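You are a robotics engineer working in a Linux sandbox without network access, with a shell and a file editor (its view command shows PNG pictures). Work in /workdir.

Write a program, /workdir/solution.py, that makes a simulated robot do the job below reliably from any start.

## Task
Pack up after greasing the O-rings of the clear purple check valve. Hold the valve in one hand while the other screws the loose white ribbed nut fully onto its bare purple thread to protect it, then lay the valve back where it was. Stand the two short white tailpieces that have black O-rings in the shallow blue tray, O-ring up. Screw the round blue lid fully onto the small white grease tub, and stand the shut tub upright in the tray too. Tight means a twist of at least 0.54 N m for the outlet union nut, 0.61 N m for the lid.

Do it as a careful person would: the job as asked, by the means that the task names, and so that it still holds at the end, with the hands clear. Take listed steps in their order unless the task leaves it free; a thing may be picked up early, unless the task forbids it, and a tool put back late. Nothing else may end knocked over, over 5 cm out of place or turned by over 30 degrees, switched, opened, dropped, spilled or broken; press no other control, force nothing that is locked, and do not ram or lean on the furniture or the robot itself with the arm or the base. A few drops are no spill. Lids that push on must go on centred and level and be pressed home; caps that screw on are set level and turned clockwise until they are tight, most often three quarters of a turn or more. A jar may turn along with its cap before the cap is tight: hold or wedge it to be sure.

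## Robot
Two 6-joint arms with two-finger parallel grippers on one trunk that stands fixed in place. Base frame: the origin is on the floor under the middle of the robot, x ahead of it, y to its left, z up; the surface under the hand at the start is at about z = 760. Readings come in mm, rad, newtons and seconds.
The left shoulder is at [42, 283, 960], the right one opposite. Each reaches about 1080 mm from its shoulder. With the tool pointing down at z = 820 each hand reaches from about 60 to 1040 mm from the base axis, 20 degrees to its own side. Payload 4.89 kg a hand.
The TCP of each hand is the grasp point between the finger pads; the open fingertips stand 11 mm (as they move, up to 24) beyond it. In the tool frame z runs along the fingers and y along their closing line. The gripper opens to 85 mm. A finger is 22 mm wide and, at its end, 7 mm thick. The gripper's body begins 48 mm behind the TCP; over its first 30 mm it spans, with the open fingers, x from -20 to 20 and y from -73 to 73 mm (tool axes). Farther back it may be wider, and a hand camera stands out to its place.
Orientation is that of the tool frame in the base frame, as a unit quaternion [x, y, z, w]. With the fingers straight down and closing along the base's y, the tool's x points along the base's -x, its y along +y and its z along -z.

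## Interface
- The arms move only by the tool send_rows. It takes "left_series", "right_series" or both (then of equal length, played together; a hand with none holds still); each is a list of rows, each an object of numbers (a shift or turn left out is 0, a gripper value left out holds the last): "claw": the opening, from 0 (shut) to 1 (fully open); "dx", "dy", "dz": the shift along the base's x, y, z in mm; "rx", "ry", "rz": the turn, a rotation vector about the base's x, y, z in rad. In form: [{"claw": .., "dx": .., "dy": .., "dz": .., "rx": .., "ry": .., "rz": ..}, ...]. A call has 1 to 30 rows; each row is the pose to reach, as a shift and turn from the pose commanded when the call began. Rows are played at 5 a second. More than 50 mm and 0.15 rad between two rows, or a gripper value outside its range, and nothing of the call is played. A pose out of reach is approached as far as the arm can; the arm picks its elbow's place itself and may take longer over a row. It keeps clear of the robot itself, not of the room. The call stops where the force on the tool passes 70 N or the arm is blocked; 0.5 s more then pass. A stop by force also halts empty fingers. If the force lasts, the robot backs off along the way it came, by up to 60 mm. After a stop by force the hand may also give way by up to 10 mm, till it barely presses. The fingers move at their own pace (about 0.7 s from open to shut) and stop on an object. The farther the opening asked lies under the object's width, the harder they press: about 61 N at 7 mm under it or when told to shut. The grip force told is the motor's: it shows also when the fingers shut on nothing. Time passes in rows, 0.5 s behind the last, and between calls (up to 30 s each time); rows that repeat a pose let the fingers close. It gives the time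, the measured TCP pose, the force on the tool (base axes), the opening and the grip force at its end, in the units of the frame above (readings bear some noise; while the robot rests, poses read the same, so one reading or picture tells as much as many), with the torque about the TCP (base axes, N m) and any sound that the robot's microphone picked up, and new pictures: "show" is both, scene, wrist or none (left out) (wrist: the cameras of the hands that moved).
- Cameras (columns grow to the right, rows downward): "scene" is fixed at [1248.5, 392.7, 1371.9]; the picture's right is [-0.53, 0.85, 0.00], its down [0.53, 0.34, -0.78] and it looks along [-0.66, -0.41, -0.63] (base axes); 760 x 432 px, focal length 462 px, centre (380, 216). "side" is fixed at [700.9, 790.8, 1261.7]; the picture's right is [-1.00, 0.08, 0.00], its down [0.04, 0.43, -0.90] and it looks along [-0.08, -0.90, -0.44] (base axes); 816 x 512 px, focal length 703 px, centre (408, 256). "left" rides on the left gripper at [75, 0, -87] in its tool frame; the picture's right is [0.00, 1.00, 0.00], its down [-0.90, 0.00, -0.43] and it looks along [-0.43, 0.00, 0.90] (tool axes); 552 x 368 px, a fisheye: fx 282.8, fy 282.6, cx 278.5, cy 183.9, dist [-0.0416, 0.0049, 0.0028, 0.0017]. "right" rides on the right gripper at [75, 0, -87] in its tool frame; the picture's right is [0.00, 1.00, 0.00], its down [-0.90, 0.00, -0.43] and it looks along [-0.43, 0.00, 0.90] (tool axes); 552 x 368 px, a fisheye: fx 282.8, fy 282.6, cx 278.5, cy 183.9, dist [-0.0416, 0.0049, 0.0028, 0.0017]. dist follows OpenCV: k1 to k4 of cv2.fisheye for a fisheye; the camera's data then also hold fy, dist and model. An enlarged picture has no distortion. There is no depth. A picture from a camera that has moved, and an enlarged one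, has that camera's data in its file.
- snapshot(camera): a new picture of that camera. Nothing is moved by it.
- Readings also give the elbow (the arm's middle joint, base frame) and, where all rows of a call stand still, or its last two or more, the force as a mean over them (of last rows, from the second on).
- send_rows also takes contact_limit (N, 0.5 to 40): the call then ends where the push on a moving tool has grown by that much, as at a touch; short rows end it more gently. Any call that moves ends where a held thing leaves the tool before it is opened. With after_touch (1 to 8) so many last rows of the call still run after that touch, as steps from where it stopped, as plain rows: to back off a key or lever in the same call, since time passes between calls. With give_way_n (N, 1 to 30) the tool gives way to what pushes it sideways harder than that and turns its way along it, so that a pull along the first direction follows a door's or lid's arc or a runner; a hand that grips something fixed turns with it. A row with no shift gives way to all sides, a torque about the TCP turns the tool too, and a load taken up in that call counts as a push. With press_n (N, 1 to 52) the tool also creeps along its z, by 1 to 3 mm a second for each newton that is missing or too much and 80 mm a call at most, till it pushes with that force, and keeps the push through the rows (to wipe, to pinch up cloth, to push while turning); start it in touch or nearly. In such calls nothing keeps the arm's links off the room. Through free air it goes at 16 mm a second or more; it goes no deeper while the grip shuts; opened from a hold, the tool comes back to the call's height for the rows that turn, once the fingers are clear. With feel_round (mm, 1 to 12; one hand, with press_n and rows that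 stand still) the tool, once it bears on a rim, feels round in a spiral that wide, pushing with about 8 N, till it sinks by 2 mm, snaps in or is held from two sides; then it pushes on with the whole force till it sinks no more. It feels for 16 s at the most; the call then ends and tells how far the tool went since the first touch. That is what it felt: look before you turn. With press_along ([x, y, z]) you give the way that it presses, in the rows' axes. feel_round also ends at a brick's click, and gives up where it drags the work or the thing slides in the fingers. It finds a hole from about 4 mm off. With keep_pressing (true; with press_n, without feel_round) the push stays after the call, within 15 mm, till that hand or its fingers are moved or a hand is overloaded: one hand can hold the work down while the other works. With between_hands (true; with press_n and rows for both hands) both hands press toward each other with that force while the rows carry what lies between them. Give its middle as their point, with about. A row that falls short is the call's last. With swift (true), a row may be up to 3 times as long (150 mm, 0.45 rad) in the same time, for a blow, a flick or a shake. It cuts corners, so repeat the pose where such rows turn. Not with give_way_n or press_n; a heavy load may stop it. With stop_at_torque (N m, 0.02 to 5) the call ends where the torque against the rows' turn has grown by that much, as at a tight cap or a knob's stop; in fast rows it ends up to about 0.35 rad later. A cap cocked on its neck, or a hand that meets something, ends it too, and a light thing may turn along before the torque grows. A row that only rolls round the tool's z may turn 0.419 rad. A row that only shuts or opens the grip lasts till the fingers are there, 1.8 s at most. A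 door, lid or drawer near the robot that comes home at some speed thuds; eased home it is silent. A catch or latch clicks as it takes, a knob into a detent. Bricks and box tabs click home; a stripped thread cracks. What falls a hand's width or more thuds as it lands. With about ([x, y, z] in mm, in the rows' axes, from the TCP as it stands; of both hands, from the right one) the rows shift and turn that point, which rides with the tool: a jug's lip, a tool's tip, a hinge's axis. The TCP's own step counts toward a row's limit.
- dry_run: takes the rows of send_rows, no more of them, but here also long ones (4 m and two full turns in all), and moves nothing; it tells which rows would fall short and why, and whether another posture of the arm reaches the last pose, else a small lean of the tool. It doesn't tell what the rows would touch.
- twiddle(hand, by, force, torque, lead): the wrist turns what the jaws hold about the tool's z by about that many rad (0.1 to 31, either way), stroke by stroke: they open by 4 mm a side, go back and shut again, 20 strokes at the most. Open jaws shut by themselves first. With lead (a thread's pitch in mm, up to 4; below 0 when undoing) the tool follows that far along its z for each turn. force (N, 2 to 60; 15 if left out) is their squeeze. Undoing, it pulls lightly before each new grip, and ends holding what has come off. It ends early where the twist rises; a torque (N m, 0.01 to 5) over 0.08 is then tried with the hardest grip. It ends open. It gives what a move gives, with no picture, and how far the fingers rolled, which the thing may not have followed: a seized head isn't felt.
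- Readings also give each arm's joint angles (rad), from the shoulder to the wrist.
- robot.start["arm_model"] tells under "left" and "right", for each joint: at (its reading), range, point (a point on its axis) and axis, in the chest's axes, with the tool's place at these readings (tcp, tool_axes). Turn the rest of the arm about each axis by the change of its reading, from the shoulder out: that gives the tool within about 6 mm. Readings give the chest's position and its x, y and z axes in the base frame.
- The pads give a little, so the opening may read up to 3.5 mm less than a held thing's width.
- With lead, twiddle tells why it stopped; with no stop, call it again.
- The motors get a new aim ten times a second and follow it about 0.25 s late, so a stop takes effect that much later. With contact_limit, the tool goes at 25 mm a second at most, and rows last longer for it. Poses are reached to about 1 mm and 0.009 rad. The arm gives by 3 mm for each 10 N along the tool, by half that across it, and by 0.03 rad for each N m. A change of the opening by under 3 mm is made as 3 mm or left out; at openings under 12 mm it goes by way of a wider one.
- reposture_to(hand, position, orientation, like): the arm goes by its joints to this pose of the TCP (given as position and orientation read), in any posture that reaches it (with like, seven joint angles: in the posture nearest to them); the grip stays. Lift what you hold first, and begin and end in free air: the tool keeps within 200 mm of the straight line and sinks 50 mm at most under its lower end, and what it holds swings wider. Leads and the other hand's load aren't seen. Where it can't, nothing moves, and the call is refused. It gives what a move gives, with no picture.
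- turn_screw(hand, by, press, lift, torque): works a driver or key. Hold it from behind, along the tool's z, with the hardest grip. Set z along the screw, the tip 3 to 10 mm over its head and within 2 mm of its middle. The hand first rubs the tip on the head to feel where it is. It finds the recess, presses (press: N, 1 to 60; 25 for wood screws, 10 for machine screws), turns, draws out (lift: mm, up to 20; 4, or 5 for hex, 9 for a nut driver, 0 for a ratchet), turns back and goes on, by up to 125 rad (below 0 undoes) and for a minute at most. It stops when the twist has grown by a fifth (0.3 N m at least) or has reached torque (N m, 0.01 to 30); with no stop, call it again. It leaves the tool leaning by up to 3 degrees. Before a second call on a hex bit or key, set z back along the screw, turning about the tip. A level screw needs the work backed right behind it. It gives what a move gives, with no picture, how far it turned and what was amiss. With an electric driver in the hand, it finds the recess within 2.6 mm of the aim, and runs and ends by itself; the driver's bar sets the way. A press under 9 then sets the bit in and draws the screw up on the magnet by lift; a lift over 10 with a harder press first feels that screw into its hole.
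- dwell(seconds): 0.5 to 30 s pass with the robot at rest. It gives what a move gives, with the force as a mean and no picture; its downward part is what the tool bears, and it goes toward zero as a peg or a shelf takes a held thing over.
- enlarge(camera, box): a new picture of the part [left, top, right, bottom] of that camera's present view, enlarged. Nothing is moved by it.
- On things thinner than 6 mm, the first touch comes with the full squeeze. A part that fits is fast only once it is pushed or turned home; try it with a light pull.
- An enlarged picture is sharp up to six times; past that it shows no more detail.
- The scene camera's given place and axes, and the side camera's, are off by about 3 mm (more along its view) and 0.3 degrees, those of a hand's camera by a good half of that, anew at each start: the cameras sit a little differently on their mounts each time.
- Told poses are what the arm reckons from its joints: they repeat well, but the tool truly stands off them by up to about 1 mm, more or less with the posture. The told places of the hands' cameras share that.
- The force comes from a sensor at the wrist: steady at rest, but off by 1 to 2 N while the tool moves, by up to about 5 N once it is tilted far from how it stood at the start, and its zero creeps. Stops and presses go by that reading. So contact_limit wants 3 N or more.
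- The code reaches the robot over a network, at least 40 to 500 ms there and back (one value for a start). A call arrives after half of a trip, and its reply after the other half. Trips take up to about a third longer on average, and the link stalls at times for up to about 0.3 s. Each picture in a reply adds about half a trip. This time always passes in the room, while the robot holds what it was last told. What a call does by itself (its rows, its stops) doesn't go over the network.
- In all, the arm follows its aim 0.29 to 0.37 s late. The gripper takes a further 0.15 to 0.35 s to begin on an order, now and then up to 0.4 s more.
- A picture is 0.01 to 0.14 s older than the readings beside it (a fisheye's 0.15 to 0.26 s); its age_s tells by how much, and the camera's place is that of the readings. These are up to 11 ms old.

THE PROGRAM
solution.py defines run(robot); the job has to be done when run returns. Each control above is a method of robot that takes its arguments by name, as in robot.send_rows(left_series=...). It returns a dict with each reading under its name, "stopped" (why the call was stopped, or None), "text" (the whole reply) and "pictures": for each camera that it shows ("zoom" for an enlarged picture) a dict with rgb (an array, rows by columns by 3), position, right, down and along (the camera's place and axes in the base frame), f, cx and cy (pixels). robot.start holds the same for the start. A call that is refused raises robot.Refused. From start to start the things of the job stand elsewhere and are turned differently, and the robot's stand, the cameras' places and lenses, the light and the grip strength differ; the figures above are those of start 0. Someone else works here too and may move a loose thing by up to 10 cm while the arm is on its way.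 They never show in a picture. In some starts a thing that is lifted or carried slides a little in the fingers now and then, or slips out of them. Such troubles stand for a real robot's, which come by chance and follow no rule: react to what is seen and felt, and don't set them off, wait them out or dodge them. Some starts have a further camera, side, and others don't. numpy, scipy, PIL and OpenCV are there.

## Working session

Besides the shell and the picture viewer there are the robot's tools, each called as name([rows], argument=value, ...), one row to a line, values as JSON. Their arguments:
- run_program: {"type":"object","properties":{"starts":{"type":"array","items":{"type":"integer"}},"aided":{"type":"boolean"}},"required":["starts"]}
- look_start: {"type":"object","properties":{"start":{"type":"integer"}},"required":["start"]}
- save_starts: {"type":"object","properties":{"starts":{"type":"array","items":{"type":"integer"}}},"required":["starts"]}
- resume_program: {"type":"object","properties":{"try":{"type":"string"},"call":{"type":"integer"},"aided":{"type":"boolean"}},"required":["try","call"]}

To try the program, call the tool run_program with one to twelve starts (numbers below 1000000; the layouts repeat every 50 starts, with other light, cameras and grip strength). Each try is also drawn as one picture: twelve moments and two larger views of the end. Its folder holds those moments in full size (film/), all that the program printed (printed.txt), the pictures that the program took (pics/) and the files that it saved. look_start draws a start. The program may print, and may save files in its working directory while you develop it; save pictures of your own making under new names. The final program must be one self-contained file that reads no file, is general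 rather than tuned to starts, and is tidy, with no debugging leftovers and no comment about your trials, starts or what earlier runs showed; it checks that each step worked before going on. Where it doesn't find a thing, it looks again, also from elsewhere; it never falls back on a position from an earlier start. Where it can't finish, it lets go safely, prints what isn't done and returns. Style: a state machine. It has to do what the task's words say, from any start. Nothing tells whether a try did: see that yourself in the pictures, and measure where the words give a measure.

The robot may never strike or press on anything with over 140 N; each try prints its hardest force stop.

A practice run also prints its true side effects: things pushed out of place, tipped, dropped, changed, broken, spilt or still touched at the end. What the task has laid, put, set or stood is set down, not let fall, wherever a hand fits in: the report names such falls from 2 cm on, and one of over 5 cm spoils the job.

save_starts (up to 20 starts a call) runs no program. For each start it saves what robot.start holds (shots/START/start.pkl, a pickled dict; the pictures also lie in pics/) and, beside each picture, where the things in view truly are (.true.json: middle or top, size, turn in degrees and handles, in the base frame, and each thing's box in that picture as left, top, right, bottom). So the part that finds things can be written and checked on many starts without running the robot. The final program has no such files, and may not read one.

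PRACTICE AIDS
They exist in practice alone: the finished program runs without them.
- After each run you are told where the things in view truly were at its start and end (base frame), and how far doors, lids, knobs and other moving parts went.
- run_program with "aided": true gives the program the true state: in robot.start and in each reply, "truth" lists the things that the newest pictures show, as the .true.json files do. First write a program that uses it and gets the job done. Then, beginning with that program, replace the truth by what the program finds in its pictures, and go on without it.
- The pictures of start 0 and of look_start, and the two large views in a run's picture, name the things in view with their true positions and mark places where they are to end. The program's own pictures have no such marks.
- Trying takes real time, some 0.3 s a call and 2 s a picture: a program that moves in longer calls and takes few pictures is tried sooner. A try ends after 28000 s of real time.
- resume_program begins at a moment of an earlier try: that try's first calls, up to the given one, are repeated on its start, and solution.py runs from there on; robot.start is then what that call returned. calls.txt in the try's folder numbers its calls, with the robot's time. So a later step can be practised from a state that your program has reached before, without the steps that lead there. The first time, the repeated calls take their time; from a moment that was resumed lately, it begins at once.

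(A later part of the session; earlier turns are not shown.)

```bash
cd /workdir; cat src/f_bench.py src/g_rescue.py
```

```text
# ---------------------------------------------------------------- finding and moving things

def poll(views, kind):
    """Places on the bench where the views see this kind of thing, as (votes, pose)."""
    hits = [(score, view.pixels_per_mm(pose.at), pose) for view in views for score, pose in spot(view, kind, BENCH)]
    places = []
    for _, _, pose in hits:
        near = [hit for hit in hits if apart(hit[2].at, pose.at) < 30]
        places.append((sum(hit[0] for hit in near), max(near, key=lambda hit: hit[0] * hit[1] ** 2)[2]))
    return places


class Bench:
    """What is known about the bench, and the ways to look at, take and put down its things."""

    def __init__(self, robot):
        self.link = Link(robot)
        self.hands = Hand(self.link, "left"), Hand(self.link, "right")
        self.cameras = [name for name in ("scene", "side") if name in robot.start["pictures"]]
        self.valve, self.nut, self.tray = Thing("valve", "valve"), Thing("nut", "nut"), Thing("tray", "tray")
        self.tailpieces = Thing("first tailpiece", "tailpiece"), Thing("second tailpiece", "tailpiece")
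        self.lid, self.tub = Thing("lid", "lid"), Thing("tub", "open tub")
        self.clutter = np.zeros((0, 4))
        self.blocked = []       # posts where a load did not come to rest

    @property
    def things(self):
        """The things of the job that are neither in a hand nor fitted to another."""
        things = self.valve, self.nut, *self.tailpieces, self.lid, self.tub, self.tray
        return [thing for thing in things if not thing.fitted and all(hand.load is not thing for hand in self.hands)]

    def other(self, hand):
        return self.hands[hand is self.hands[0]]

    def carrying(self):
        """A hand that has a load, if any; that with the valve comes last."""
        loaded = [hand for hand in self.hands if hand.load]
        return min(loaded, key=lambda hand: hand.load is self.valve, default=None)

    def nearest_hand(self, point):
        """Of the empty hands, the one whose shoulder is nearest."""
        return min(self.hands, key=lambda hand: (bool(hand.load), apart(hand.base, point)))

    def posts(self, without=()):
        """All that stands on the bench."""
        posts = [post for thing in self.things if thing.pose and thing not in without for post in thing.posts()]
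        return np.vstack([self.clutter, *posts])

    def in_tray(self, point):
        return bool(self.tray.pose and np.all(np.abs(self.tray.pose.inverse().place(point)[:2]) < TRAY_INSIDE - 12))

    def stowed(self, thing):
        """Whether it stands in the tray."""
        return (thing in self.things and thing is not self.tray and bool(thing.pose)
                and not thing.upset and self.in_tray(thing.pose.at))

    def floor(self, point):
        return level(point, TRAY_FLOOR if self.in_tray(point) else 0.0)

    def occupied(self, point, thing):
        """Whether another thing is known to be there."""
        others = [other for other in self.things if other.pose and other not in (thing, self.tray)]
        posts = [post for other in others for post in other.posts()]
        return thing is not self.tray and any(apart(point, post) < post[2] + 5 for post in posts)

    # ---- looking

    def tour(self, attempt):
        """Views of the whole bench, from other places at each attempt."""
        sway = 45.0 * min(attempt, 1) * heading(2.4 * attempt)
        for hand in self.hands:
            self.park(hand)
        views = [View(self.link.picture(name)) for name in self.cameras]
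        for hand in self.hands:
            for x, y, yaw in ((420.0, 90.0, 0.0), (720.0, 170.0, -0.3)):
                self.travel(hand, hand.reachable(Pose(level([x, hand.side * y], 270.0) + sway, aim(hand.side * yaw))))
                views.append(hand.look())
            self.park(hand)
        return views

    def survey(self, views):
        """Find the things in the views, and what else stands in the way.

        What was measured before is kept if it is still there. Lost things are left to a closer search.
        """
        known = {thing: thing.pose for thing in self.things
                 if thing.lost_at is None and not thing.upset and not self.stowed(thing)}
        places = [(*place, kind) for kind in sorted({thing.kind for thing in known}) for place in poll(views, kind)]
        for thing in known:
            thing.pose = None
        for votes, pose, kind in sorted(places, key=lambda place: -place[0]):
            shifts = {thing: apart(last.at, pose.at) if last else STRAY
                      for thing, last in known.items() if thing.kind == kind and not thing.pose}
            thing = min(shifts, key=shifts.get, default=None)
            if thing and shifts[thing] <= STRAY and votes > 0.9 and not self.occupied(pose.at, thing):
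                thing.pose = known[thing] if shifts[thing] < 20 else pose
        for thing, last in known.items():
            if last and not thing.pose:
                thing.lose(last.at)
        self.clutter = find_clutter(views)
        self.forget_clutter()

    def forget_clutter(self):
        """Drop the clutter that is only a thing of the job."""
        clutter = self.clutter
        posts = np.vstack([post for thing in self.things if thing.pose for post in thing.posts()] + [np.zeros(4)])
        beside = np.min(np.linalg.norm(clutter[:, None, :2] - posts[:, :2], axis=2) - posts[:, 2], axis=1)
        self.clutter = clutter[(beside > 18) & ~np.array([self.in_tray(post[:3]) for post in clutter], bool)]

    def guesses(self, hand, thing):
        """Where the thing was last seen, and then where it may have been moved to."""
        last = thing.pose
        yield last
        area = around(last.at, STRAY + thing.part.sight)
        for name in (hand.name, *self.cameras):
            view = hand.look() if name == hand.name else View(self.link.picture(name))
            yield from (pose for _, pose in spot(view, thing.kind, area)[:3] if not self.occupied(pose.at, thing))

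    def locate(self, hand, thing):
        """Measure the thing with the hand's camera; returns how far it is from where it was thought to be."""
        last = thing.pose
        for guess in self.guesses(hand, thing):
            if thing is self.valve:
                way = guess.z if thing.kind == "valve" else guess.z * np.sign(guess.z @ thing.home.z)
                guess = standing(level(guess.at, thing.part.pinch), heading(bearing(way)))
            elif thing is not self.tray:
                guess = standing(self.floor(guess.at))
            view = hand.look(guess.at + thing.part.pinch / 2 * Z, thing.part.sight)
            pose, support, _ = measure(view, thing.kind, guess)
            if thing.kind == "capped valve" and measure(view, "valve", guess).support > max(support + 0.05, 0.65):
                self.nut.fitted = False
                self.nut.lose(guess.at)
                raise Mishap("the nut is not on the valve")
            if support > thing.part.support:
                if thing not in (self.valve, self.tray):
                    hand.camera_error = hand.camera_error + 0.7 * (pose.at[2] - guess.at[2]) * Z @ hand.pose.axes
                thing.pose = pose.shifted(Z * (guess.at[2] - pose.at[2]))
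                return apart(last.at, pose.at) + 60 * angle(last.z, pose.z)
        thing.lose(last.at)
        raise Mishap(f"the {thing.name} is not where it was")

    def locate_tray(self, hand):
        """Measure the tray; what stands in it has gone along if it was moved. Returns its change of pose."""
        last, goods = self.tray.pose, [thing for thing in self.things if self.stowed(thing)]
        moved = self.locate(hand, self.tray)
        if self.tray.pose.axes[:, 0] @ last.axes[:, 0] < 0:
            self.tray.pose = self.tray.pose.turned(rot(np.pi * Z), self.tray.pose.at)
        change = self.tray.pose * last.inverse()
        for thing in goods if moved > 15 else ():
            thing.pose = standing(change.place(thing.pose.at))
        return change

    # ---- moving

    def safe_height(self, hand, target):
        """How high the TCP has to be on the way to the target."""
        start, posts = hand.pose.at, self.posts()
        way = (target.at - start)[:2]
        shares = np.clip((posts[:, :2] - start[:2]) @ way / (way @ way + 1e-9), 0, 1)
        near = np.linalg.norm(start[:2] + shares[:, None] * way - posts[:, :2], axis=1) < posts[:, 2] + 100
        hang = max(24.0, hand.load.part.pinch + 15 if hand.load else 0.0)
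        return np.max(posts[near, 3], initial=TABLE + 20) + hang + 20

    def travel(self, hand, target, **options):
        """Draw back to a safe height if need be, cross over, and come down to the target."""
        height = self.safe_height(hand, target)
        ends = [hand.reachable(raised(pose, height)) for pose in (hand.pose, target) if pose.at[2] < height - 3]
        hand.move(*ends, target, **options)

    def park(self, hand, aside=330.0):
        home = Pose(np.array([470.0, hand.side * aside, TABLE + 280.0]), aim(0.0))
        if np.linalg.norm(hand.pose.at - home.at) > 10:
            self.travel(hand, home, opening=None if hand.load else FULL_OPENING, settle=0)

    def look_down(self, hand, point, distance, yaw=0.0):
        """Aim the hand's camera at the point, from as nearly above it as the arm reaches.

        yaw: the side that the camera stands on, 0 for the robot's.
        """
        outward = bearing(point - hand.base)
        for tilt in TILTS:
            axes = rot(Z * outward) @ rot(-Y * tilt) @ aim(yaw)
            pose = Pose(point - distance * axes[:, 2], axes)
            if hand.arm.solve(pose.shifted(20 * heading(outward))) is not None:
                return self.travel(hand, pose, opening=None if hand.load else FULL_OPENING, settle=2)
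        raise Mishap(f"the {hand.name} hand cannot look at {point.round()}")

    def obstacles(self, hand, without=()):
        """The things on the bench, and the other arm with its load."""
        other = self.other(hand)
        balls = hand_balls(other, other.pose, other.joints, other.opening)
        arm = np.c_[balls[:, :2], balls[:, 3] + 25, balls[:, 2] + balls[:, 3] + 60]
        return np.vstack([self.posts(without), arm])

    def grasps(self, hand, thing, tilt):
        """Tool poses that take the thing, leaning by the tilt."""
        if thing is not self.valve:
            return pinch_poses(hand, thing.part, thing.pose, tilt)
        return [pinch_pose(thing.part, standing(level(thing.pose.place(VALVE_PINCH * Z))), aim(bearing(thing.pose.z)))]

    def plan_grasp(self, hand, thing, tilt):
        """The best pose to take the thing from, as (cost, pose)."""
        return best_pose(hand, self.grasps(hand, thing, tilt), thing.part.width + 16, self.obstacles(hand, [thing]))

    def within_reach(self, hand, thing):
        """Whether the upright tool takes the thing with ease, even if it stands farther off than it seems."""
        farther = thing.pose.shifted(10.0 * heading(bearing(thing.pose.at - hand.base)))
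        poses = pinch_poses(hand, thing.part, farther, 0.0)
        return best_pose(hand, poses, thing.part.width + 16, self.obstacles(hand, [thing]))[0] < 25

    def take(self, hand, thing, tilt=0.0):
        """Look at the thing from above and again from close by, and pick it up."""
        part = thing.part
        rise = (part.height - part.tips + 14) * Z
        if not self.other(hand).load:
            self.park(self.other(hand))
        for _ in range(5):
            target, planned_for = self.plan_grasp(hand, thing, tilt)[1], thing.pose
            if target is None:
                raise Mishap(f"the {hand.name} hand cannot reach the {thing.name}")
            self.travel(hand, raised(target.shifted(rise), TABLE + 125), opening=part.width + 16, settle=2)
            if self.locate(hand, thing) > 8:
                continue
            hand.move(carried(target, planned_for, thing.pose).shifted(rise), settle=2)
            if self.locate(hand, thing) > 4:
                continue
            target = carried(target, planned_for, thing.pose)
            if not hand.feel(target) and hand.grasp(thing, part.width):
                thing.home = thing.home or thing.pose
                hand.move(hand.pose.shifted(rise), settle=0)
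                return
            hand.fingers(part.width + 16)
            hand.move(hand.pose.shifted(rise), settle=0)
        raise Mishap(f"the {thing.name} could not be picked up")

    def plan_put(self, hand, foot):
        """The best tool pose that stands the load on that spot."""
        upright = Pose(foot, swing(hand.held.z, Z) @ hand.held.axes)
        return self.best_put(hand, [upright.turned(rot(Z * yaw), foot) for yaw in np.radians(np.arange(0, 360, 10))])

    def best_put(self, hand, places):
        """The best tool pose that has the load at one of these poses."""
        poses = [place * hand.grip.inverse() for place in places]
        target = best_pose(hand, poses, hand.opening + 11, self.obstacles(hand))[1]
        if target is None:
            raise Mishap(f"the {hand.name} hand cannot reach the place for the {hand.load.name}")
        return target

    def set_down(self, hand, target):
        """Lower the load till it rests, or the fingertips do; let go of it and draw back."""
        thing = hand.load
        target = target.shifted(max(0.0, self.floor(target.at)[2] - np.min(target.place(hand.tips)[:, 2])) * Z)
        self.travel(hand, target.shifted(55 * Z), settle=0)
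        touched = hand.feel(target.shifted(5 * Z), limit=4.0) or hand.feel(target.shifted(-22 * Z), 1.5, limit=4.0)
        if not touched or hand.pose.at[2] > target.at[2] + (22 if thing is self.valve else 13):
            self.blocked.append((*target.at[:2], 30.0, TABLE))
            hand.move(target.shifted(55 * Z))
            raise Mishap(f"the {thing.name} did not come to rest where it should")
        hand.let_go()
        hand.move(hand.pose.shifted((thing.part.height - thing.part.tips + 14) * Z), settle=0)
        hand.move(hand.reachable(raised(hand.pose, TABLE + 125)), settle=2)

    def free_spot(self, hand, wish):
        """A free spot of the table near the wish, where the hand is handy."""
        reach = np.clip(apart(wish, hand.base), 560.0, 720.0)
        kept_free = valve_posts(self.valve.home) if self.valve.home else []
        posts = np.vstack([self.obstacles(hand), *self.blocked, *kept_free])
        return free_spots(hand.base + reach * heading(bearing(wish - hand.base)), posts)[0]

    def put_aside(self, hand):
        """Stand the load on the table, and see that it stands."""
        thing, foot = hand.load, self.free_spot(hand, hand.pose.at)
        self.travel(hand, self.plan_put(hand, foot).shifted(55 * Z), settle=2)
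        hand.check_grip()
        self.set_down(hand, self.plan_put(hand, foot))
        self.locate(hand, thing)

    def abandon(self, hand):
        """Lower the load however it sits in the fingers, and let go. The valve goes to its old place."""
        if hand.load is self.valve:
            low = Pose(level(self.valve.home.at, 12.0), aim(bearing(self.valve.home.z)))
        else:
            low = Pose(self.free_spot(hand, np.array([600.0, 0.0, TABLE])) + 12.0 * Z, aim(0.0))
        self.travel(hand, low.shifted(130 * Z))
        hand.feel(low, 3.0)
        hand.let_go()
        hand.move(hand.pose.shifted(70 * Z))

    def bring_near(self, hand, thing):
        """Move a thing that is hard to get at, or in the way, to a free spot."""
        self.take(hand, thing, min(TILTS, key=lambda tilt: self.plan_grasp(hand, thing, tilt)[0] + 5 * tilt))
        self.put_aside(hand)
        self.park(hand)

    def holding_pose(self, holder, hand, wish):
        """A level pose for the holder, near the wish, that both arms reach and that clears the bench."""
        posts = self.posts()
        for spot in free_spots(wish, posts):
            pose = Pose(level(spot, HOLD_HEIGHT), aim(-0.6 * holder.side, np.pi / 2))
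            joints = [holder.arm.solve(pose.shifted(-back * pose.z)) for back in (0.0, STAND_OFF + 15)]
            above = hand.arm.solve(Pose(pose.at + [60.0, 60.0 * holder.side, 135.0], aim(0.0)))
            reached = all(solution is not None for solution in (*joints, above))
            if reached and clearance(hand_balls(holder, pose, joints[0], 60.0), posts) > 10:
                return pose
        raise Mishap("there is no room for the two hands to work together")


# ---------------------------------------------------------------- things that have been dropped

# How a part is taken when it is upside down, measured from its top.
UPTURNED = {"nut": PARTS["nut"], "lid": PARTS["lid"],
            "tailpiece": PARTS["tailpiece"]._replace(width=42.0, pinch=24.0, tips=11.0),
            "tub": PARTS["tub"]._replace(width=64.0, pinch=37.0, tips=25.0)}
# The height of its axis and the axis's slope when it lies on its side.
LYING = {"nut": (30.3, 0.0), "lid": (27.0, 0.0), "tailpiece": (23.0, 0.13), "tub": (30.0, -0.14)}
# Leans of the tool for a quarter turn, and whether its camera is then on top.
QUARTER_LEANS = (np.radians(50), True), (np.radians(40), False)


def busy_map(views):
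    """For each cell of the bench, how rich in edges the views agree it is."""
    points = grid(BENCH, 4.0, 20.0)
    maps = []
    for view in views:
        edges = sum(np.hypot(*np.gradient(view.layers[layer])) for layer in ("light", "blue"))
        view.layers["busy"] = cv2.GaussianBlur(np.minimum(edges, 0.08), (0, 0), 2.0)
        plane = view.sample("busy", view.project(points))
        maps.append(cv2.blur(np.nan_to_num(plane - np.nanpercentile(plane, 25), nan=0.08), (7, 7)))
    return points, np.sort(maps, axis=0)[1].astype(np.float32)


def resting_ways(kind, yaws):
    """How a part may come to rest, each way as (height of its middle, directions of its axis, play)."""
    half, (lying, slope) = PARTS[kind].height / 2, LYING[kind]
    leaning = [unit(0.45 * heading(yaw) + Z) for yaw in yaws[::2]]
    ways = [(half, [Z], [8, 8, 2, 0, 0, 0]), (half, [-Z], [8, 8, 2, 0, 0, 0]),
            (lying, [unit(heading(yaw) + slope * Z) for yaw in yaws], [8, 8, 2, 0.03, 0.03, 0.25]),
            (half + 9, leaning, [8, 8, 5, 0.15, 0.15, 0])]
    askew_on_tub = LID_THREAD.end + 3, leaning, [8, 8, 5, 0.15, 0.15, 0]
    return ways + [askew_on_tub] * (kind == "lid")


def measure_any_way(views, kind, place, yaws):
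    """Fit a part that stands, is upside down, or lies or leans with its top toward one of the yaws.

    The best rough fits of each way are refined in each view by itself, which takes up that view's camera error.
    """
    outline, fits = "whole " + kind, []
    spots = grid(around(place + 5.0, 25.0 if kind == "tub" else 15.0), 10.0, place[2] - TABLE).reshape(-1, 3)
    for height, axes, play in resting_ways(kind, yaws):
        starts = [standing(spot + height * Z - PARTS[kind].height / 2 * axis, axis) for spot in spots for axis in axes]
        rough = [fit(views, outline, start, play, reach=9.0, close=1.5) for start in starts]
        for start in sorted(rough, key=lambda found: -found.hits * found.support)[:6]:
            poses, supports, hits = zip(*(fit([view], outline, start.pose, [2, 2, 2, 0, 0, 0], reach=3.0) for view in views))
            middle = np.mean([pose.at for pose in poses], axis=0)
            fits.append(Fit(Pose(middle, start.pose.axes), np.mean(supports), sum(hits)))
    return max(fits, key=lambda found: found.hits * found.support)


class Rescue:
    """Finds a thing that is gone from its place, and stands it up again if it has toppled."""

    def __init__(self, bench):
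        self.bench = bench
        self.background = None      # the busy map of the bench as it was at first
        self.first_places = {}      # where the small parts were then

    def survey(self, views):
        bench = self.bench
        points, busy = busy_map(views)
        if bench.lid.fitted and any(votes > 2.0 for votes, _ in poll(views, "open tub")):
            self.unfit_lid()
        for thing in bench.things:
            if thing.kind not in LYING:
                thing.lost_at = None
        bench.survey(views)
        if self.background is None:
            self.background = cv2.dilate(busy, np.ones((3, 3), np.uint8))
            self.first_places = {thing: thing.middle for thing in bench.things
                                 if thing.pose and thing not in (bench.valve, bench.tray)}
        hand = bench.carrying()
        if hand and hand.load is bench.lid and not bench.tub.pose:
            self.look_under_lid(hand)
        news = self.news(points, busy)
        for thing in bench.things:
            if thing.lost_at is not None and thing.kind in LYING:
                any(self.examine(thing, place) for place in self.suspects(thing, views, points, news))
        bench.forget_clutter()

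    def news(self, points, busy):
        """How much richer in edges the bench is than at first, away from the things that are known."""
        bench, background = self.bench, self.background.copy()
        known = [thing for thing in bench.things if thing.pose and thing is not bench.tray]
        for thing, place in self.first_places.items():
            if thing not in known or apart(thing.middle, place) > 10:
                background[np.linalg.norm(points - place, axis=2) < 50] = 0
        news = (busy - background) * on_table(points)
        for post in (post for thing in known for post in thing.posts()):
            news[np.linalg.norm(points[..., :2] - post[:2], axis=2) < post[2] + 6] = 0
        return cv2.GaussianBlur(news, (0, 0), 4.0)

    def unfit_lid(self):
        """Note that the tub stands open: what was taken for it was only its lid."""
        bench, tub, hand = self.bench, self.bench.tub, self.bench.carrying()
        if hand and hand.load is tub:
            hand.hold(bench.lid, hand.held.shifted(LID_SEAT * hand.held.z))
        else:
            bench.lid.lose(tub.pose.at if tub.pose else tub.lost_at)
        bench.lid.fitted, tub.kind, tub.pose = False, "open tub", None

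    def look_under_lid(self, hand):
        """See whether the tub has come up along with its lid."""
        bench, view = self.bench, hand.look(hand.held.at, 55)
        lid = measure_held(view, "lid top", hand.held, hand.pose.axes).pose
        foot = lid.shifted(-(LID_SEAT + 1.5) * lid.z)
        found = fit([view], "tub foot", foot, [0.7, 0.7, 2, 0.02, 0.02, 0], reach=3.0)
        if found.support > 0.45:
            bench.lid.fitted, bench.tub.kind = True, "tub"
            hand.hold(bench.tub, found.pose)

    def suspects(self, thing, views, points, news):
        """Places where the lost thing may be, the likeliest first."""
        bench = self.bench
        peaks = (news == cv2.dilate(news, np.ones((11, 11), np.uint8))) & (news > 0.008)
        places = [(votes, pose.at) for votes, pose in poll(views, thing.kind) if votes > 0.9]
        places += [(80 * news[i, j], points[i, j]) for i, j in zip(*np.nonzero(peaks))]
        places += [(0.5, thing.lost_at)]
        chosen = []
        for _, place in sorted(places, key=lambda p: apart(p[1], thing.lost_at) / 150 - p[0]):
            fresh = all(apart(place, other) > 20 for other in chosen + thing.searched)
            if (fresh and on_table(place) and tilt_needed(bench.nearest_hand(place), place) < 1.0
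                    and not bench.occupied(place, thing)):
                chosen.append(bench.floor(place))
        return chosen[:4]

    def examine(self, thing, place, yaws=ALL_ROUND[::2]):
        """Look at the place from three sides; tells whether the thing is there."""
        bench = self.bench
        hand = bench.nearest_hand(place)
        bench.park(bench.other(hand))
        views = []
        for yaw in (-2.1, 0.0, 2.1):
            bench.look_down(hand, place + 20 * Z, 110.0, yaw)
            views.append(hand.look(place + 20 * Z, 65.0))
        found = measure_any_way(views, thing.kind, place, yaws)
        if found.support > 0.55:
            thing.pose, thing.lost_at = found.pose, None
            if not thing.upset:
                thing.pose = standing(bench.floor(found.pose.at))
        elif found.support < 0.35:
            thing.searched.append(place)
        return found.support > 0.55

    def grasps(self, thing):
        """How to take the toppled thing: its measures, the grasps that can turn it, and those that only move it."""
        pose, part = thing.pose, thing.part
        if pose.z[2] > 0.6:
            return part, [pinch_pose(part, pose, swing(Z, pose.z) @ aim(yaw)) for yaw in ALL_ROUND], []
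        if pose.z[2] < -0.6:
            part, foot = UPTURNED[thing.kind], standing(self.bench.floor(pose.at))
            return (part, [pinch_pose(part, foot, aim(yaw, *lean)) for yaw in ALL_ROUND for lean in QUARTER_LEANS],
                    [pinch_pose(part, foot, aim(yaw)) for yaw in ALL_ROUND])
        yaw, pinch = bearing(-pose.z), pose.place(part.pinch * Z)
        steep = [aim(yaw, tilt, tilt > 0) for tilt in np.radians([-35, -20, -1, 1, 20])]
        return (part, [pinch_pose(part, pose, aim(yaw, *lean)) for lean in QUARTER_LEANS],
                [Pose(pinch - (tip_length(part.width) - 10) * axes[:, 2], axes) for axes in steep])

    def quarter_turn(self, thing):
        """Turn the thing a quarter of a turn toward upright, or else move it to where that can be done."""
        bench = self.bench
        part, turning, moving = self.grasps(thing)
        for hand in bench.hands:
            bench.park(hand, 500.0)
        plans = []
        for hand in bench.hands:
            for poses, turns in ((turning, True), (moving, False)):
                cost, grasp = best_pose(hand, poses, part.width + 16, bench.obstacles(hand, [thing]))
                plans.append((cost + (0 if turns else 25), grasp, hand, turns))
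        _, grasp, hand, turns = min(plans, key=lambda plan: plan[0])
        if grasp is None:
            raise Mishap(f"no hand reaches the toppled {thing.name}")
        bench.travel(hand, grasp.shifted(-45 * grasp.z), opening=part.width + 16, settle=2)
        if hand.feel(grasp) or not hand.grasp(thing, part.width):
            hand.fingers(part.width + 16)
            thing.lose(thing.middle)
            raise Mishap(f"the toppled {thing.name} could not be picked up")
        hand.move(hand.pose.shifted(60 * Z), settle=0)
        held, spot = hand.held, bench.free_spot(hand, hand.pose.at)
        if turns and held.z[2] > -0.7:
            target = bench.plan_put(hand, spot)
        else:
            axis = -heading(bearing(hand.pose.z)) if turns else held.z
            height = LYING[thing.kind][0] if axis[2] > -0.7 else thing.part.height / 2
            rest = Pose(spot + height * Z - thing.part.height / 2 * axis, swing(held.z, axis) @ held.axes)
            across = bearing(spot - hand.base) + np.pi / 2 - bearing(axis)
            target = bench.best_put(hand, [rest.turned(rot(Z * (across + turn)), spot)
                                           for turn in np.radians([-20, 0, 20, 160, 180, 200])])
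        bench.set_down(hand, target)
        place, yaws = bench.floor(thing.middle), bearing(thing.pose.z) + np.radians([0, -20, 20])
        thing.lose(place)
        if not self.examine(thing, place, yaws):
            raise Mishap(f"the {thing.name} did not stay where it was put")
```

```bash
cd /workdir; cat src/h_job.py
```

```text
# ---------------------------------------------------------------- screwing

class Joint:
    """A cap in one hand, and the neck that it goes on."""

    def __init__(self, bench, hand, cap, body, thread, turned=0.0):
        self.bench, self.hand, self.cap, self.body, self.thread = bench, hand, cap, body, thread
        self.holder = bench.other(hand)
        self.idle_torque = hand.twist_felt
        self.turned = turned

    @property
    def neck(self):
        pose = self.holder.held if self.holder.load is self.body else self.body.pose
        return pose.shifted(self.thread.end * pose.z)

    @property
    def depth(self):
        return float((self.neck.at - self.hand.held.at) @ self.neck.z)

    def stand_over(self, roll, settle):
        """Bring the hand's camera straight above the neck."""
        hand = self.hand
        pose = hand.with_roll(Pose(self.neck.at + 70 * Z, aim(0.0)), roll)
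        pose = pose.shifted(-pose.axes[:, 0] * hand.mount.at[0])
        self.bench.travel(hand, raised(pose, self.bench.safe_height(hand, pose)), settle=settle)

    def sight(self, roll):
        """Measure the neck from above."""
        hand, holder = self.hand, self.holder
        for _ in range(3):
            neck = self.neck
            self.stand_over(roll, 3)
            holder.check_load()
            if holder.load is self.body:
                found = measure_held(hand.look(neck.at, 55), self.thread.neck, holder.held, holder.pose.axes)
                if found.support < 0.7:
                    raise Mishap(f"the {self.body.name}'s bare thread does not show in the {holder.name} hand")
                holder.grip = holder.pose.inverse() * found.pose
            else:
                self.bench.locate(hand, self.body)
            if apart(neck.at, self.neck.at) < 9:
                return self.neck.at
        raise Mishap(f"the {self.body.name} does not stay put")

    def find_neck(self):
        """Two looks from opposite sides cancel the camera's error, and tell it."""
        first = self.sight(np.pi - ROLL_LIMIT)
        self.stand_over(np.pi / 2 - ROLL_LIMIT, 0)
        second = self.sight(-ROLL_LIMIT)
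        error = (second - first) / 2 * [1, 1, 0]
        if np.linalg.norm(error) < 4:
            self.hand.camera_error = self.hand.camera_error + error @ self.hand.pose.axes
            if self.holder.load is self.body:
                self.holder.grip = self.holder.grip.shifted(-error @ self.holder.pose.axes)
            else:
                self.body.pose = self.body.pose.shifted(-error)

    def coaxial(self, depth):
        """The tool's pose that has the cap level on the neck's axis, that far down it."""
        neck, held = self.neck, self.hand.held
        return Pose(neck.at - depth * neck.z, swing(held.z, neck.z) @ held.axes) * self.hand.grip.inverse()

    @property
    def on_thread(self):
        return self.thread.start / 2 < self.depth < self.thread.start + 5

    def set_cap(self):
        """Lower the cap over the neck till it rests on the thread."""
        hand, thread = self.hand, self.thread
        for _ in range(4):
            self.find_neck()
            hand.check_grip()
            if np.min(hand.grip.inverse().place(hand.tips)[:, 2]) < -thread.room:
                raise Mishap(f"the {self.cap.name} has slid too deep between the fingers")
            hand.move(self.coaxial(-30.0), settle=0)
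            hand.align(self.coaxial(-8.0), 0.4)
            self.idle_torque = hand.torque()
            hand.feel(self.coaxial(thread.start + 9), 1.5, limit=4.0)
            if not self.on_thread:
                hand.check_grip(thread.cap)
                if abs(self.depth) < thread.start / 2:
                    hand.send([{}] * 3, press_n=10.0, feel_round=4.0)
            if self.on_thread:
                self.cap.fitted = True
                return
            hand.move(hand.pose.shifted(35 * Z))
        raise Mishap(f"the {self.cap.name} does not go onto the {self.body.name}")

    def catch_cap(self):
        """If the cap has slipped out onto the neck, take it again; tells whether it sits on the thread."""
        hand, cap = self.hand, self.cap
        if cap.pose or cap.fitted or not self.body.pose or apart(cap.lost_at, self.neck.at) > 60:
            return False
        hand.move(hand.pose.shifted(15 * Z), opening=FULL_OPENING, settle=0)
        self.stand_over(hand.roll, 2)
        found = measure_on_neck(hand.look(self.neck.at, 65), self.thread.cap, self.neck)
        if found.support > 0.58:
            self.come_to_cap(found.pose)
            cap.fitted = self.on_thread and angle(hand.held.z, self.neck.z) < 0.1
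        return cap.fitted

    def take_cap(self):
        """Measure the cap on the neck, and shut the open fingers on its middle."""
        hand, cap = self.hand, self.cap
        for _ in range(2):
            cap.pose = hand.find_between(cap, self.thread.cap, cap.pose)
            if angle(cap.pose.z, self.neck.z) < 0.05:
                cap.pose = standing(cap.pose.at, self.neck.z)
            hand.align(pinch_pose(cap.part, cap.pose, swing(hand.pose.z, -cap.pose.z) @ hand.pose.axes), 0.7)
            if hand.grasp(cap, cap.part.width):
                return
            hand.fingers(cap.part.width + 16)
        raise Mishap(f"the {cap.name} was lost while turning it")

    def come_to_cap(self, seen=None):
        """Take hold of a cap that is on the neck already."""
        hand, cap, neck = self.hand, self.cap, self.neck
        cap.pose = seen or neck.shifted(-(self.thread.seat - 3) * neck.z)
        above = pinch_pose(cap.part, cap.pose, aim(0.0)).shifted((cap.part.height + 8) * Z)
        above = hand.with_roll(above, -2.0)
        hand.move(hand.reachable(Pose(np.r_[hand.pose.at[:2], above.at[2] + 20], hand.pose.axes)),
                  above.shifted(20 * Z), above, opening=cap.part.width + 20, settle=2)
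        self.idle_torque = hand.twist_felt
        self.take_cap()

    def regrip(self):
        """Open, turn back, and take the cap again."""
        self.holder.check_load()
        self.hand.let_go(16.0)
        self.hand.roll_to(-ROLL_LIMIT)
        self.holder.check_load()
        self.take_cap()

    def turn(self, by, step, **options):
        """Turn the cap on, as far as one call and the wrist allow; tells whether it was stopped."""
        hand = self.hand
        if hand.roll > ROLL_LIMIT - 0.1 or np.hypot(*hand.reading("ft_force")[:2]) > 14:
            self.regrip()
        begun = hand.roll
        stopped = hand.twist(min(by, ROLL_LIMIT - begun, 30 * step - 1e-3), step, hand.held, **options)
        self.turned += hand.roll - begun
        return stopped

    def run_down(self):
        """Turn the cap down till it meets something, slowly as it nears its seat."""
        limit = max(self.turned, self.thread.run) + 14
        for _ in range(50):
            left = self.thread.run - self.turned
            by, step = (left, 0.14) if left > 0.5 else (1.0, 0.033)
            if self.turn(by, step, press_n=6.0, stop_at_torque=0.25):
                return
            if self.turned > limit:
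                break
        raise Mishap(f"the {self.cap.name} turns without getting tight")

    def tighten(self):
        """Add twist in small steps till it is well over what is asked; returns the twist reached."""
        torques = [0.0]
        while len(torques) < 30 and (len(torques) < 7 or max(torques) > 0.2):
            missing = self.thread.tight + TORQUE_MARGIN - torques[-1]
            if missing < 0:
                return torques[-1]
            self.turn(np.clip(0.07 * missing, 0.025, 0.05), 0.03)
            torques.append((self.hand.twist_felt + self.hand.torque()) / 2 - self.idle_torque)
        return np.mean(torques[-5:])

    def screw_home(self):
        for _ in range(6):
            self.run_down()
            torque = self.tighten()
            if torque > self.thread.tight + 0.05:
                print(f"the {self.cap.name} is tight at {torque:.2f} N m")
                return
        raise Mishap(f"the {self.cap.name} does not get tight")

    def unscrew(self):
        """Turn a cap that has jammed back off the thread."""
        hand = self.hand
        hand.link.call("twiddle", hand=hand.name, by=-min(31.0, self.turned + 2.0), force=40.0, lead=-3.0)
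        hand.fingers(0.0)
        self.turned = 0.0

    def leave_cap(self):
        """Open the fingers and lift them off the cap."""
        self.hand.let_go(16.0)
        self.hand.move(self.hand.pose.shifted(60 * Z), settle=0)

    def hand_over(self):
        """The holder lets go of the tub and draws back; the other hand keeps it by its lid."""
        hand, holder = self.hand, self.holder
        hand.check_grip(self.thread.cap)
        holder.let_go(20.0)
        hand.hold(self.body, hand.held.shifted(-LID_SEAT * hand.held.z))
        holder.move(holder.pose.shifted(-STAND_OFF * holder.pose.z), settle=0)
        self.bench.park(holder)

    def part(self):
        """Take the hands apart without dropping anything."""
        hand, holder, cap = self.hand, self.holder, self.cap
        if holder.load is self.bench.tub:
            if not hand.load:
                hand.move(hand.pose.shifted(40 * Z), opening=FULL_OPENING)
                self.come_to_cap()
            self.hand_over()
        elif not (hand.load and cap.fitted):
            hand.move(hand.reachable(hand.pose.shifted(40 * Z)), settle=0)
        elif cap is self.bench.lid and hand.pose.at[2] > TABLE + 90:
            hand.hold(self.body, hand.held.shifted(-LID_SEAT * hand.held.z))
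        elif cap is self.bench.lid or hand.feel(hand.pose.shifted(35 * Z), 2.0, limit=8.0):
            self.leave_cap()
        else:
            cap.fitted = False


# ---------------------------------------------------------------- the job

STATE_LIMIT = 120
MISHAP_LIMIT = 12
SURVEY_LIMIT = 4


class Job:
    """The state machine: each state is a method that returns the next state."""

    def __init__(self, robot):
        self.bench = Bench(robot)
        self.rescue = Rescue(self.bench)
        self.joint = None
        self.nut_tight = self.valve_back = self.lid_tight = False
        self.nut_turned = 0.0

    def run(self):
        state, mishaps = self.survey, 0
        for _ in range(STATE_LIMIT):
            try:
                state = state()
            except Mishap as mishap:
                print(f"{state.__name__}: {mishap}")
                mishaps += 1
                state = self.recover if mishaps <= MISHAP_LIMIT else self.give_up
            if state is None:
                return
        self.give_up()

    def undone(self):
        bench = self.bench
        steps = {"screw the nut tight": self.nut_tight,
                 "lay the valve back": self.valve_back,
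                 "stand both tailpieces in the tray": all(map(bench.stowed, bench.tailpieces)),
                 "screw the lid tight": self.lid_tight,
                 "stand the tub in the tray": self.lid_tight and bench.stowed(bench.tub)}
        return [step for step, done in steps.items() if not done]

    # ---- finding out what is to do

    def survey(self):
        bench, valve = self.bench, self.bench.valve
        self.nut_tight = self.nut_tight and bench.nut.fitted
        valve.kind = "capped valve" if bench.nut.fitted else "valve"
        bench.tub.kind = "tub" if bench.lid.fitted else "open tub"
        for attempt in range(SURVEY_LIMIT):
            self.rescue.survey(bench.tour(attempt))
            self.lid_tight = self.lid_tight and bench.lid.fitted
            if self.valve_back and valve.pose:
                self.valve_back = apart(valve.pose.at, valve.home.at) < 40
            missing = [thing for thing in bench.things if not thing.pose and not (thing is valve and self.valve_back)]
            if not missing:
                return self.choose
        print("not found: " + ", ".join(thing.name for thing in missing))
        return self.give_up

    def choose(self):
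        bench = self.bench
        if bench.carrying():
            return self.lay_valve if bench.carrying().load is bench.valve else self.put_down
        if any(thing.upset for thing in bench.things):
            return self.stand_up
        if not self.valve_back:
            return self.take_valve
        if not all(map(bench.stowed, bench.tailpieces)):
            return self.stow
        if not bench.lid.fitted:
            return self.take_lid
        if not self.lid_tight:
            return self.take_tub
        return self.inspect if bench.stowed(bench.tub) else self.stow

    # ---- the valve and its nut

    def take_valve(self):
        bench, (left, right) = self.bench, self.bench.hands
        if not bench.nut.fitted and not bench.within_reach(right, bench.nut):
            bench.bring_near(right, bench.nut)
        hand = left if bench.plan_grasp(left, bench.valve, 0.0)[1] else right
        bench.take(hand, bench.valve)
        if self.nut_tight or hand is right:
            return self.lay_valve
        hold = bench.holding_pose(left, right, np.array([590.0, -10.0, TABLE]))
        left.move(raised(left.pose, TABLE + 170), hold)
        self.joint = Joint(bench, right, bench.nut, bench.valve, NUT_THREAD, self.nut_turned * bench.nut.fitted)
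        return self.retake_nut if bench.nut.fitted else self.take_nut

    def take_nut(self):
        bench, right = self.bench, self.joint.hand
        bench.take(right, bench.nut)
        neck = self.joint.neck.at
        beside = neck + 70 * Z + min(190.0, apart(neck, right.pose.at)) * heading(bearing(right.pose.at - neck))
        right.move(raised(right.pose, TABLE + 125), right.reachable(Pose(beside, right.pose.axes)), settle=0)
        self.joint.set_cap()
        return self.screw_nut

    def retake_nut(self):
        self.joint.come_to_cap()
        return self.screw_nut

    def screw_nut(self):
        bench, joint = self.bench, self.joint
        joint.screw_home()
        joint.hand.check_grip()
        if joint.turned < NUT_THREAD.run - 4 and joint.depth < NUT_THREAD.seat - 3:
            joint.unscrew()
            raise Mishap("the nut jammed before it was home")
        self.nut_tight, bench.valve.kind = True, "capped valve"
        slid = joint.depth - NUT_THREAD.seat
        joint.holder.hold(bench.valve, joint.holder.held.shifted(-slid * joint.neck.z))
        joint.leave_cap()
        bench.park(joint.hand)
        self.joint = None
        return self.lay_valve

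    def lay_valve(self):
        bench, hand, home = self.bench, self.bench.carrying(), self.bench.valve.home
        for thing in bench.things:
            if thing is not bench.tray and any(apart(thing.pose.at, post) < post[2] + thing.part.radius
                                               for post in valve_posts(home)):
                bench.park(hand)
                bench.bring_near(bench.other(hand), thing)
        target = Pose(home.at, aim(bearing(home.z)))
        target = target.shifted(-target.axes @ hand.grip.at)
        hand.move(hand.reachable(raised(hand.pose, TABLE + 170)), raised(target, TABLE + 170))
        bench.set_down(hand, target)
        bench.locate(hand, bench.valve)
        bench.park(hand)
        laid = bench.valve.pose
        self.valve_back = self.nut_tight and apart(laid.at, home.at) < 32 and angle(laid.z, home.z) < 0.35
        return self.choose

    # ---- the tray

    def carrier(self, thing):
        """The hand that reaches both the thing and the tray best."""
        points = np.array([thing.pose.at, self.bench.tray.pose.at])
        return min(self.bench.hands, key=lambda hand: max(np.linalg.norm(points[:, :2] - hand.base[:2], axis=1)))

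    def slot(self, hand, thing):
        """The thing's place in the tray, chosen so that what follows has room too."""
        bench = self.bench
        others = [other for other in (*bench.tailpieces, bench.tub) if other is not thing]
        jobs = [(thing.part, hand)] + [(other.part, self.carrier(other)) for other in others if not bench.stowed(other)]
        posts = [post for other in others if bench.stowed(other) for post in other.posts()]
        return plan_slots(bench.tray.pose, jobs, posts)[0]

    def stow(self):
        bench = self.bench
        thing = next(thing for thing in (*bench.tailpieces, bench.tub) if not bench.stowed(thing))
        hand = self.carrier(thing)
        bench.park(bench.other(hand))
        foot, posts = self.slot(hand, thing), bench.obstacles(hand, [thing])

        def cost(tilt):
            puts = pinch_poses(hand, thing.part, standing(foot), tilt)
            put_cost = best_pose(hand, puts, thing.part.width + 11, posts)[0]
            return bench.plan_grasp(hand, thing, tilt)[0] + put_cost + 4 * tilt

        bench.take(hand, thing, min(TILTS, key=cost))
        for _ in range(3):
            bench.travel(hand, raised(bench.plan_put(hand, foot).shifted(55 * Z), TABLE + 150), settle=2)
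            planned, foot = foot, bench.locate_tray(hand).place(foot)
            if apart(planned, foot) < 15:
                hand.move(bench.plan_put(hand, foot).shifted(55 * Z), settle=2)
                hand.check_grip()
                bench.set_down(hand, bench.plan_put(hand, foot))
                bench.locate(hand, thing)
                return self.choose
        raise Mishap("the tray does not stay put")

    # ---- the tub and its lid

    def take_lid(self):
        bench = self.bench
        tub, lid = bench.tub.pose.at, bench.lid.pose.at
        hand = min(bench.hands, key=lambda hand: max(apart(hand.base, tub) + 75, apart(hand.base, lid)))
        bench.take(hand, bench.lid)
        self.joint = Joint(bench, hand, bench.lid, bench.tub, LID_THREAD)
        self.joint.set_cap()
        return self.start_lid

    def start_lid(self):
        """Run the lid down on the table, till the tub turns along with it."""
        bench, joint, hand = self.bench, self.joint, self.joint.hand
        bench.tub.kind = "tub"
        if np.linalg.norm(pinch_pose(bench.lid.part, hand.held, hand.pose.axes).at - hand.pose.at) > 3.5:
            joint.regrip()
        for _ in range(2):
            joint.turn(2.8, 0.14, press_n=20.0, stop_at_torque=0.4)
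        hand.hold(bench.tub, hand.held.shifted(-LID_SEAT * hand.held.z))
        self.joint = None
        return self.hold_tub

    def take_tub(self):
        bench = self.bench
        bench.take(bench.nearest_hand(bench.tub.pose.at), bench.tub)
        return self.hold_tub

    def hold_tub(self):
        """Lift the tub by its lid, and take its body with the other hand."""
        bench, tub = self.bench, self.bench.tub
        hand = bench.carrying()
        holder = bench.other(hand)
        waist = bench.holding_pose(holder, hand, np.array([640.0, 0.0, TABLE]))
        foot = waist.at - TUB_WAIST * Z
        bench.travel(hand, hand.with_roll(Pose(foot + hand.grip.at[2] * Z, aim(0.0)), -2.0))
        holder.move(waist.shifted(-STAND_OFF * waist.z), waist.shifted(-65 * waist.z), opening=FULL_OPENING)
        hand.check_grip()
        hand.align(Pose(foot, swing(hand.held.z, Z) @ hand.held.axes) * hand.grip.inverse(), 1.0)
        tub.pose, lid_pose = hand.held, hand.held.shifted(LID_SEAT * hand.held.z)
        if holder.feel(waist) or not holder.grasp(tub, 2 * tub.part.radius):
            if holder.opening < 30:
                bench.lid.fitted, tub.pose = False, None
                hand.hold(bench.lid, lid_pose)
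            holder.fingers(FULL_OPENING)
            holder.move(waist.shifted(-STAND_OFF * waist.z))
            raise Mishap("the tub could not be held")
        hand.hold(bench.lid, lid_pose)
        self.joint = Joint(bench, hand, bench.lid, tub, LID_THREAD, LID_THREAD.run)
        return self.screw_lid

    def screw_lid(self):
        self.joint.screw_home()
        self.lid_tight = True
        self.joint.hand_over()
        self.joint = None
        return self.put_down

    # ---- ends

    def put_down(self):
        """Stand the load on the table, or lay it there if it is held askew. A cap may have turned over."""
        bench, hand = self.bench, self.bench.carrying()
        thing = hand.load
        if angle(hand.held.z, -hand.pose.z) > 0.9:
            bench.abandon(hand)
            thing.lose(thing.middle)
            return self.survey
        bench.put_aside(hand)
        if thing in (bench.nut, bench.lid):
            self.rescue.examine(thing, thing.pose.at)
        return self.choose

    def stand_up(self):
        self.rescue.quarter_turn(next(thing for thing in self.bench.things if thing.upset))
        return self.choose

    def inspect(self):
        """See that all three still stand in the tray."""
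        bench = self.bench
        hand = bench.nearest_hand(bench.tray.pose.at)
        bench.park(bench.other(hand))
        bench.look_down(hand, bench.tray.middle, 150.0)
        bench.locate_tray(hand)
        for thing in (*bench.tailpieces, bench.tub):
            bench.locate(hand, thing)
        for hand in bench.hands:
            bench.park(hand)
        return self.choose if self.undone() else self.finish

    def finish(self):
        print("done: the valve is capped and back; the tailpieces and the shut tub stand in the tray")
        return None

    def recover(self):
        """Free the hands, whatever they were doing; a new survey then tells how things stand."""
        bench, joint = self.bench, self.joint
        for hand in bench.hands:
            hand.check_load()
        if joint:
            if joint.catch_cap():
                return self.screw_nut if joint.cap is bench.nut else self.start_lid
            if joint.cap is bench.nut:
                self.nut_turned = joint.turned
            joint.part()
            self.joint = None
            if joint.hand.load is bench.lid and bench.tub.pose:
                return self.put_down
        for hand in bench.hands:
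            if hand.pose.at[2] < TABLE + 150:
                hand.play(hand.line(hand.pose, hand.reachable(hand.pose.shifted(40 * Z)), 20.0))
        return self.survey

    def give_up(self):
        """Lower what is held onto the table, draw the hands back and tell what is left to do."""
        bench, joint = self.bench, self.joint
        for hand in (joint.hand, joint.holder) if joint else bench.hands:
            try:
                if hand.load and hand.load.fitted and bench.other(hand).load:
                    joint.leave_cap()
                if hand.load:
                    bench.abandon(hand)
                bench.park(hand)
            except Mishap as mishap:
                print(f"give_up: {mishap}")
        print("not done: " + ("; ".join(self.undone()) or "the last check"))
        return None


def run(robot):
    Job(robot).run()
```

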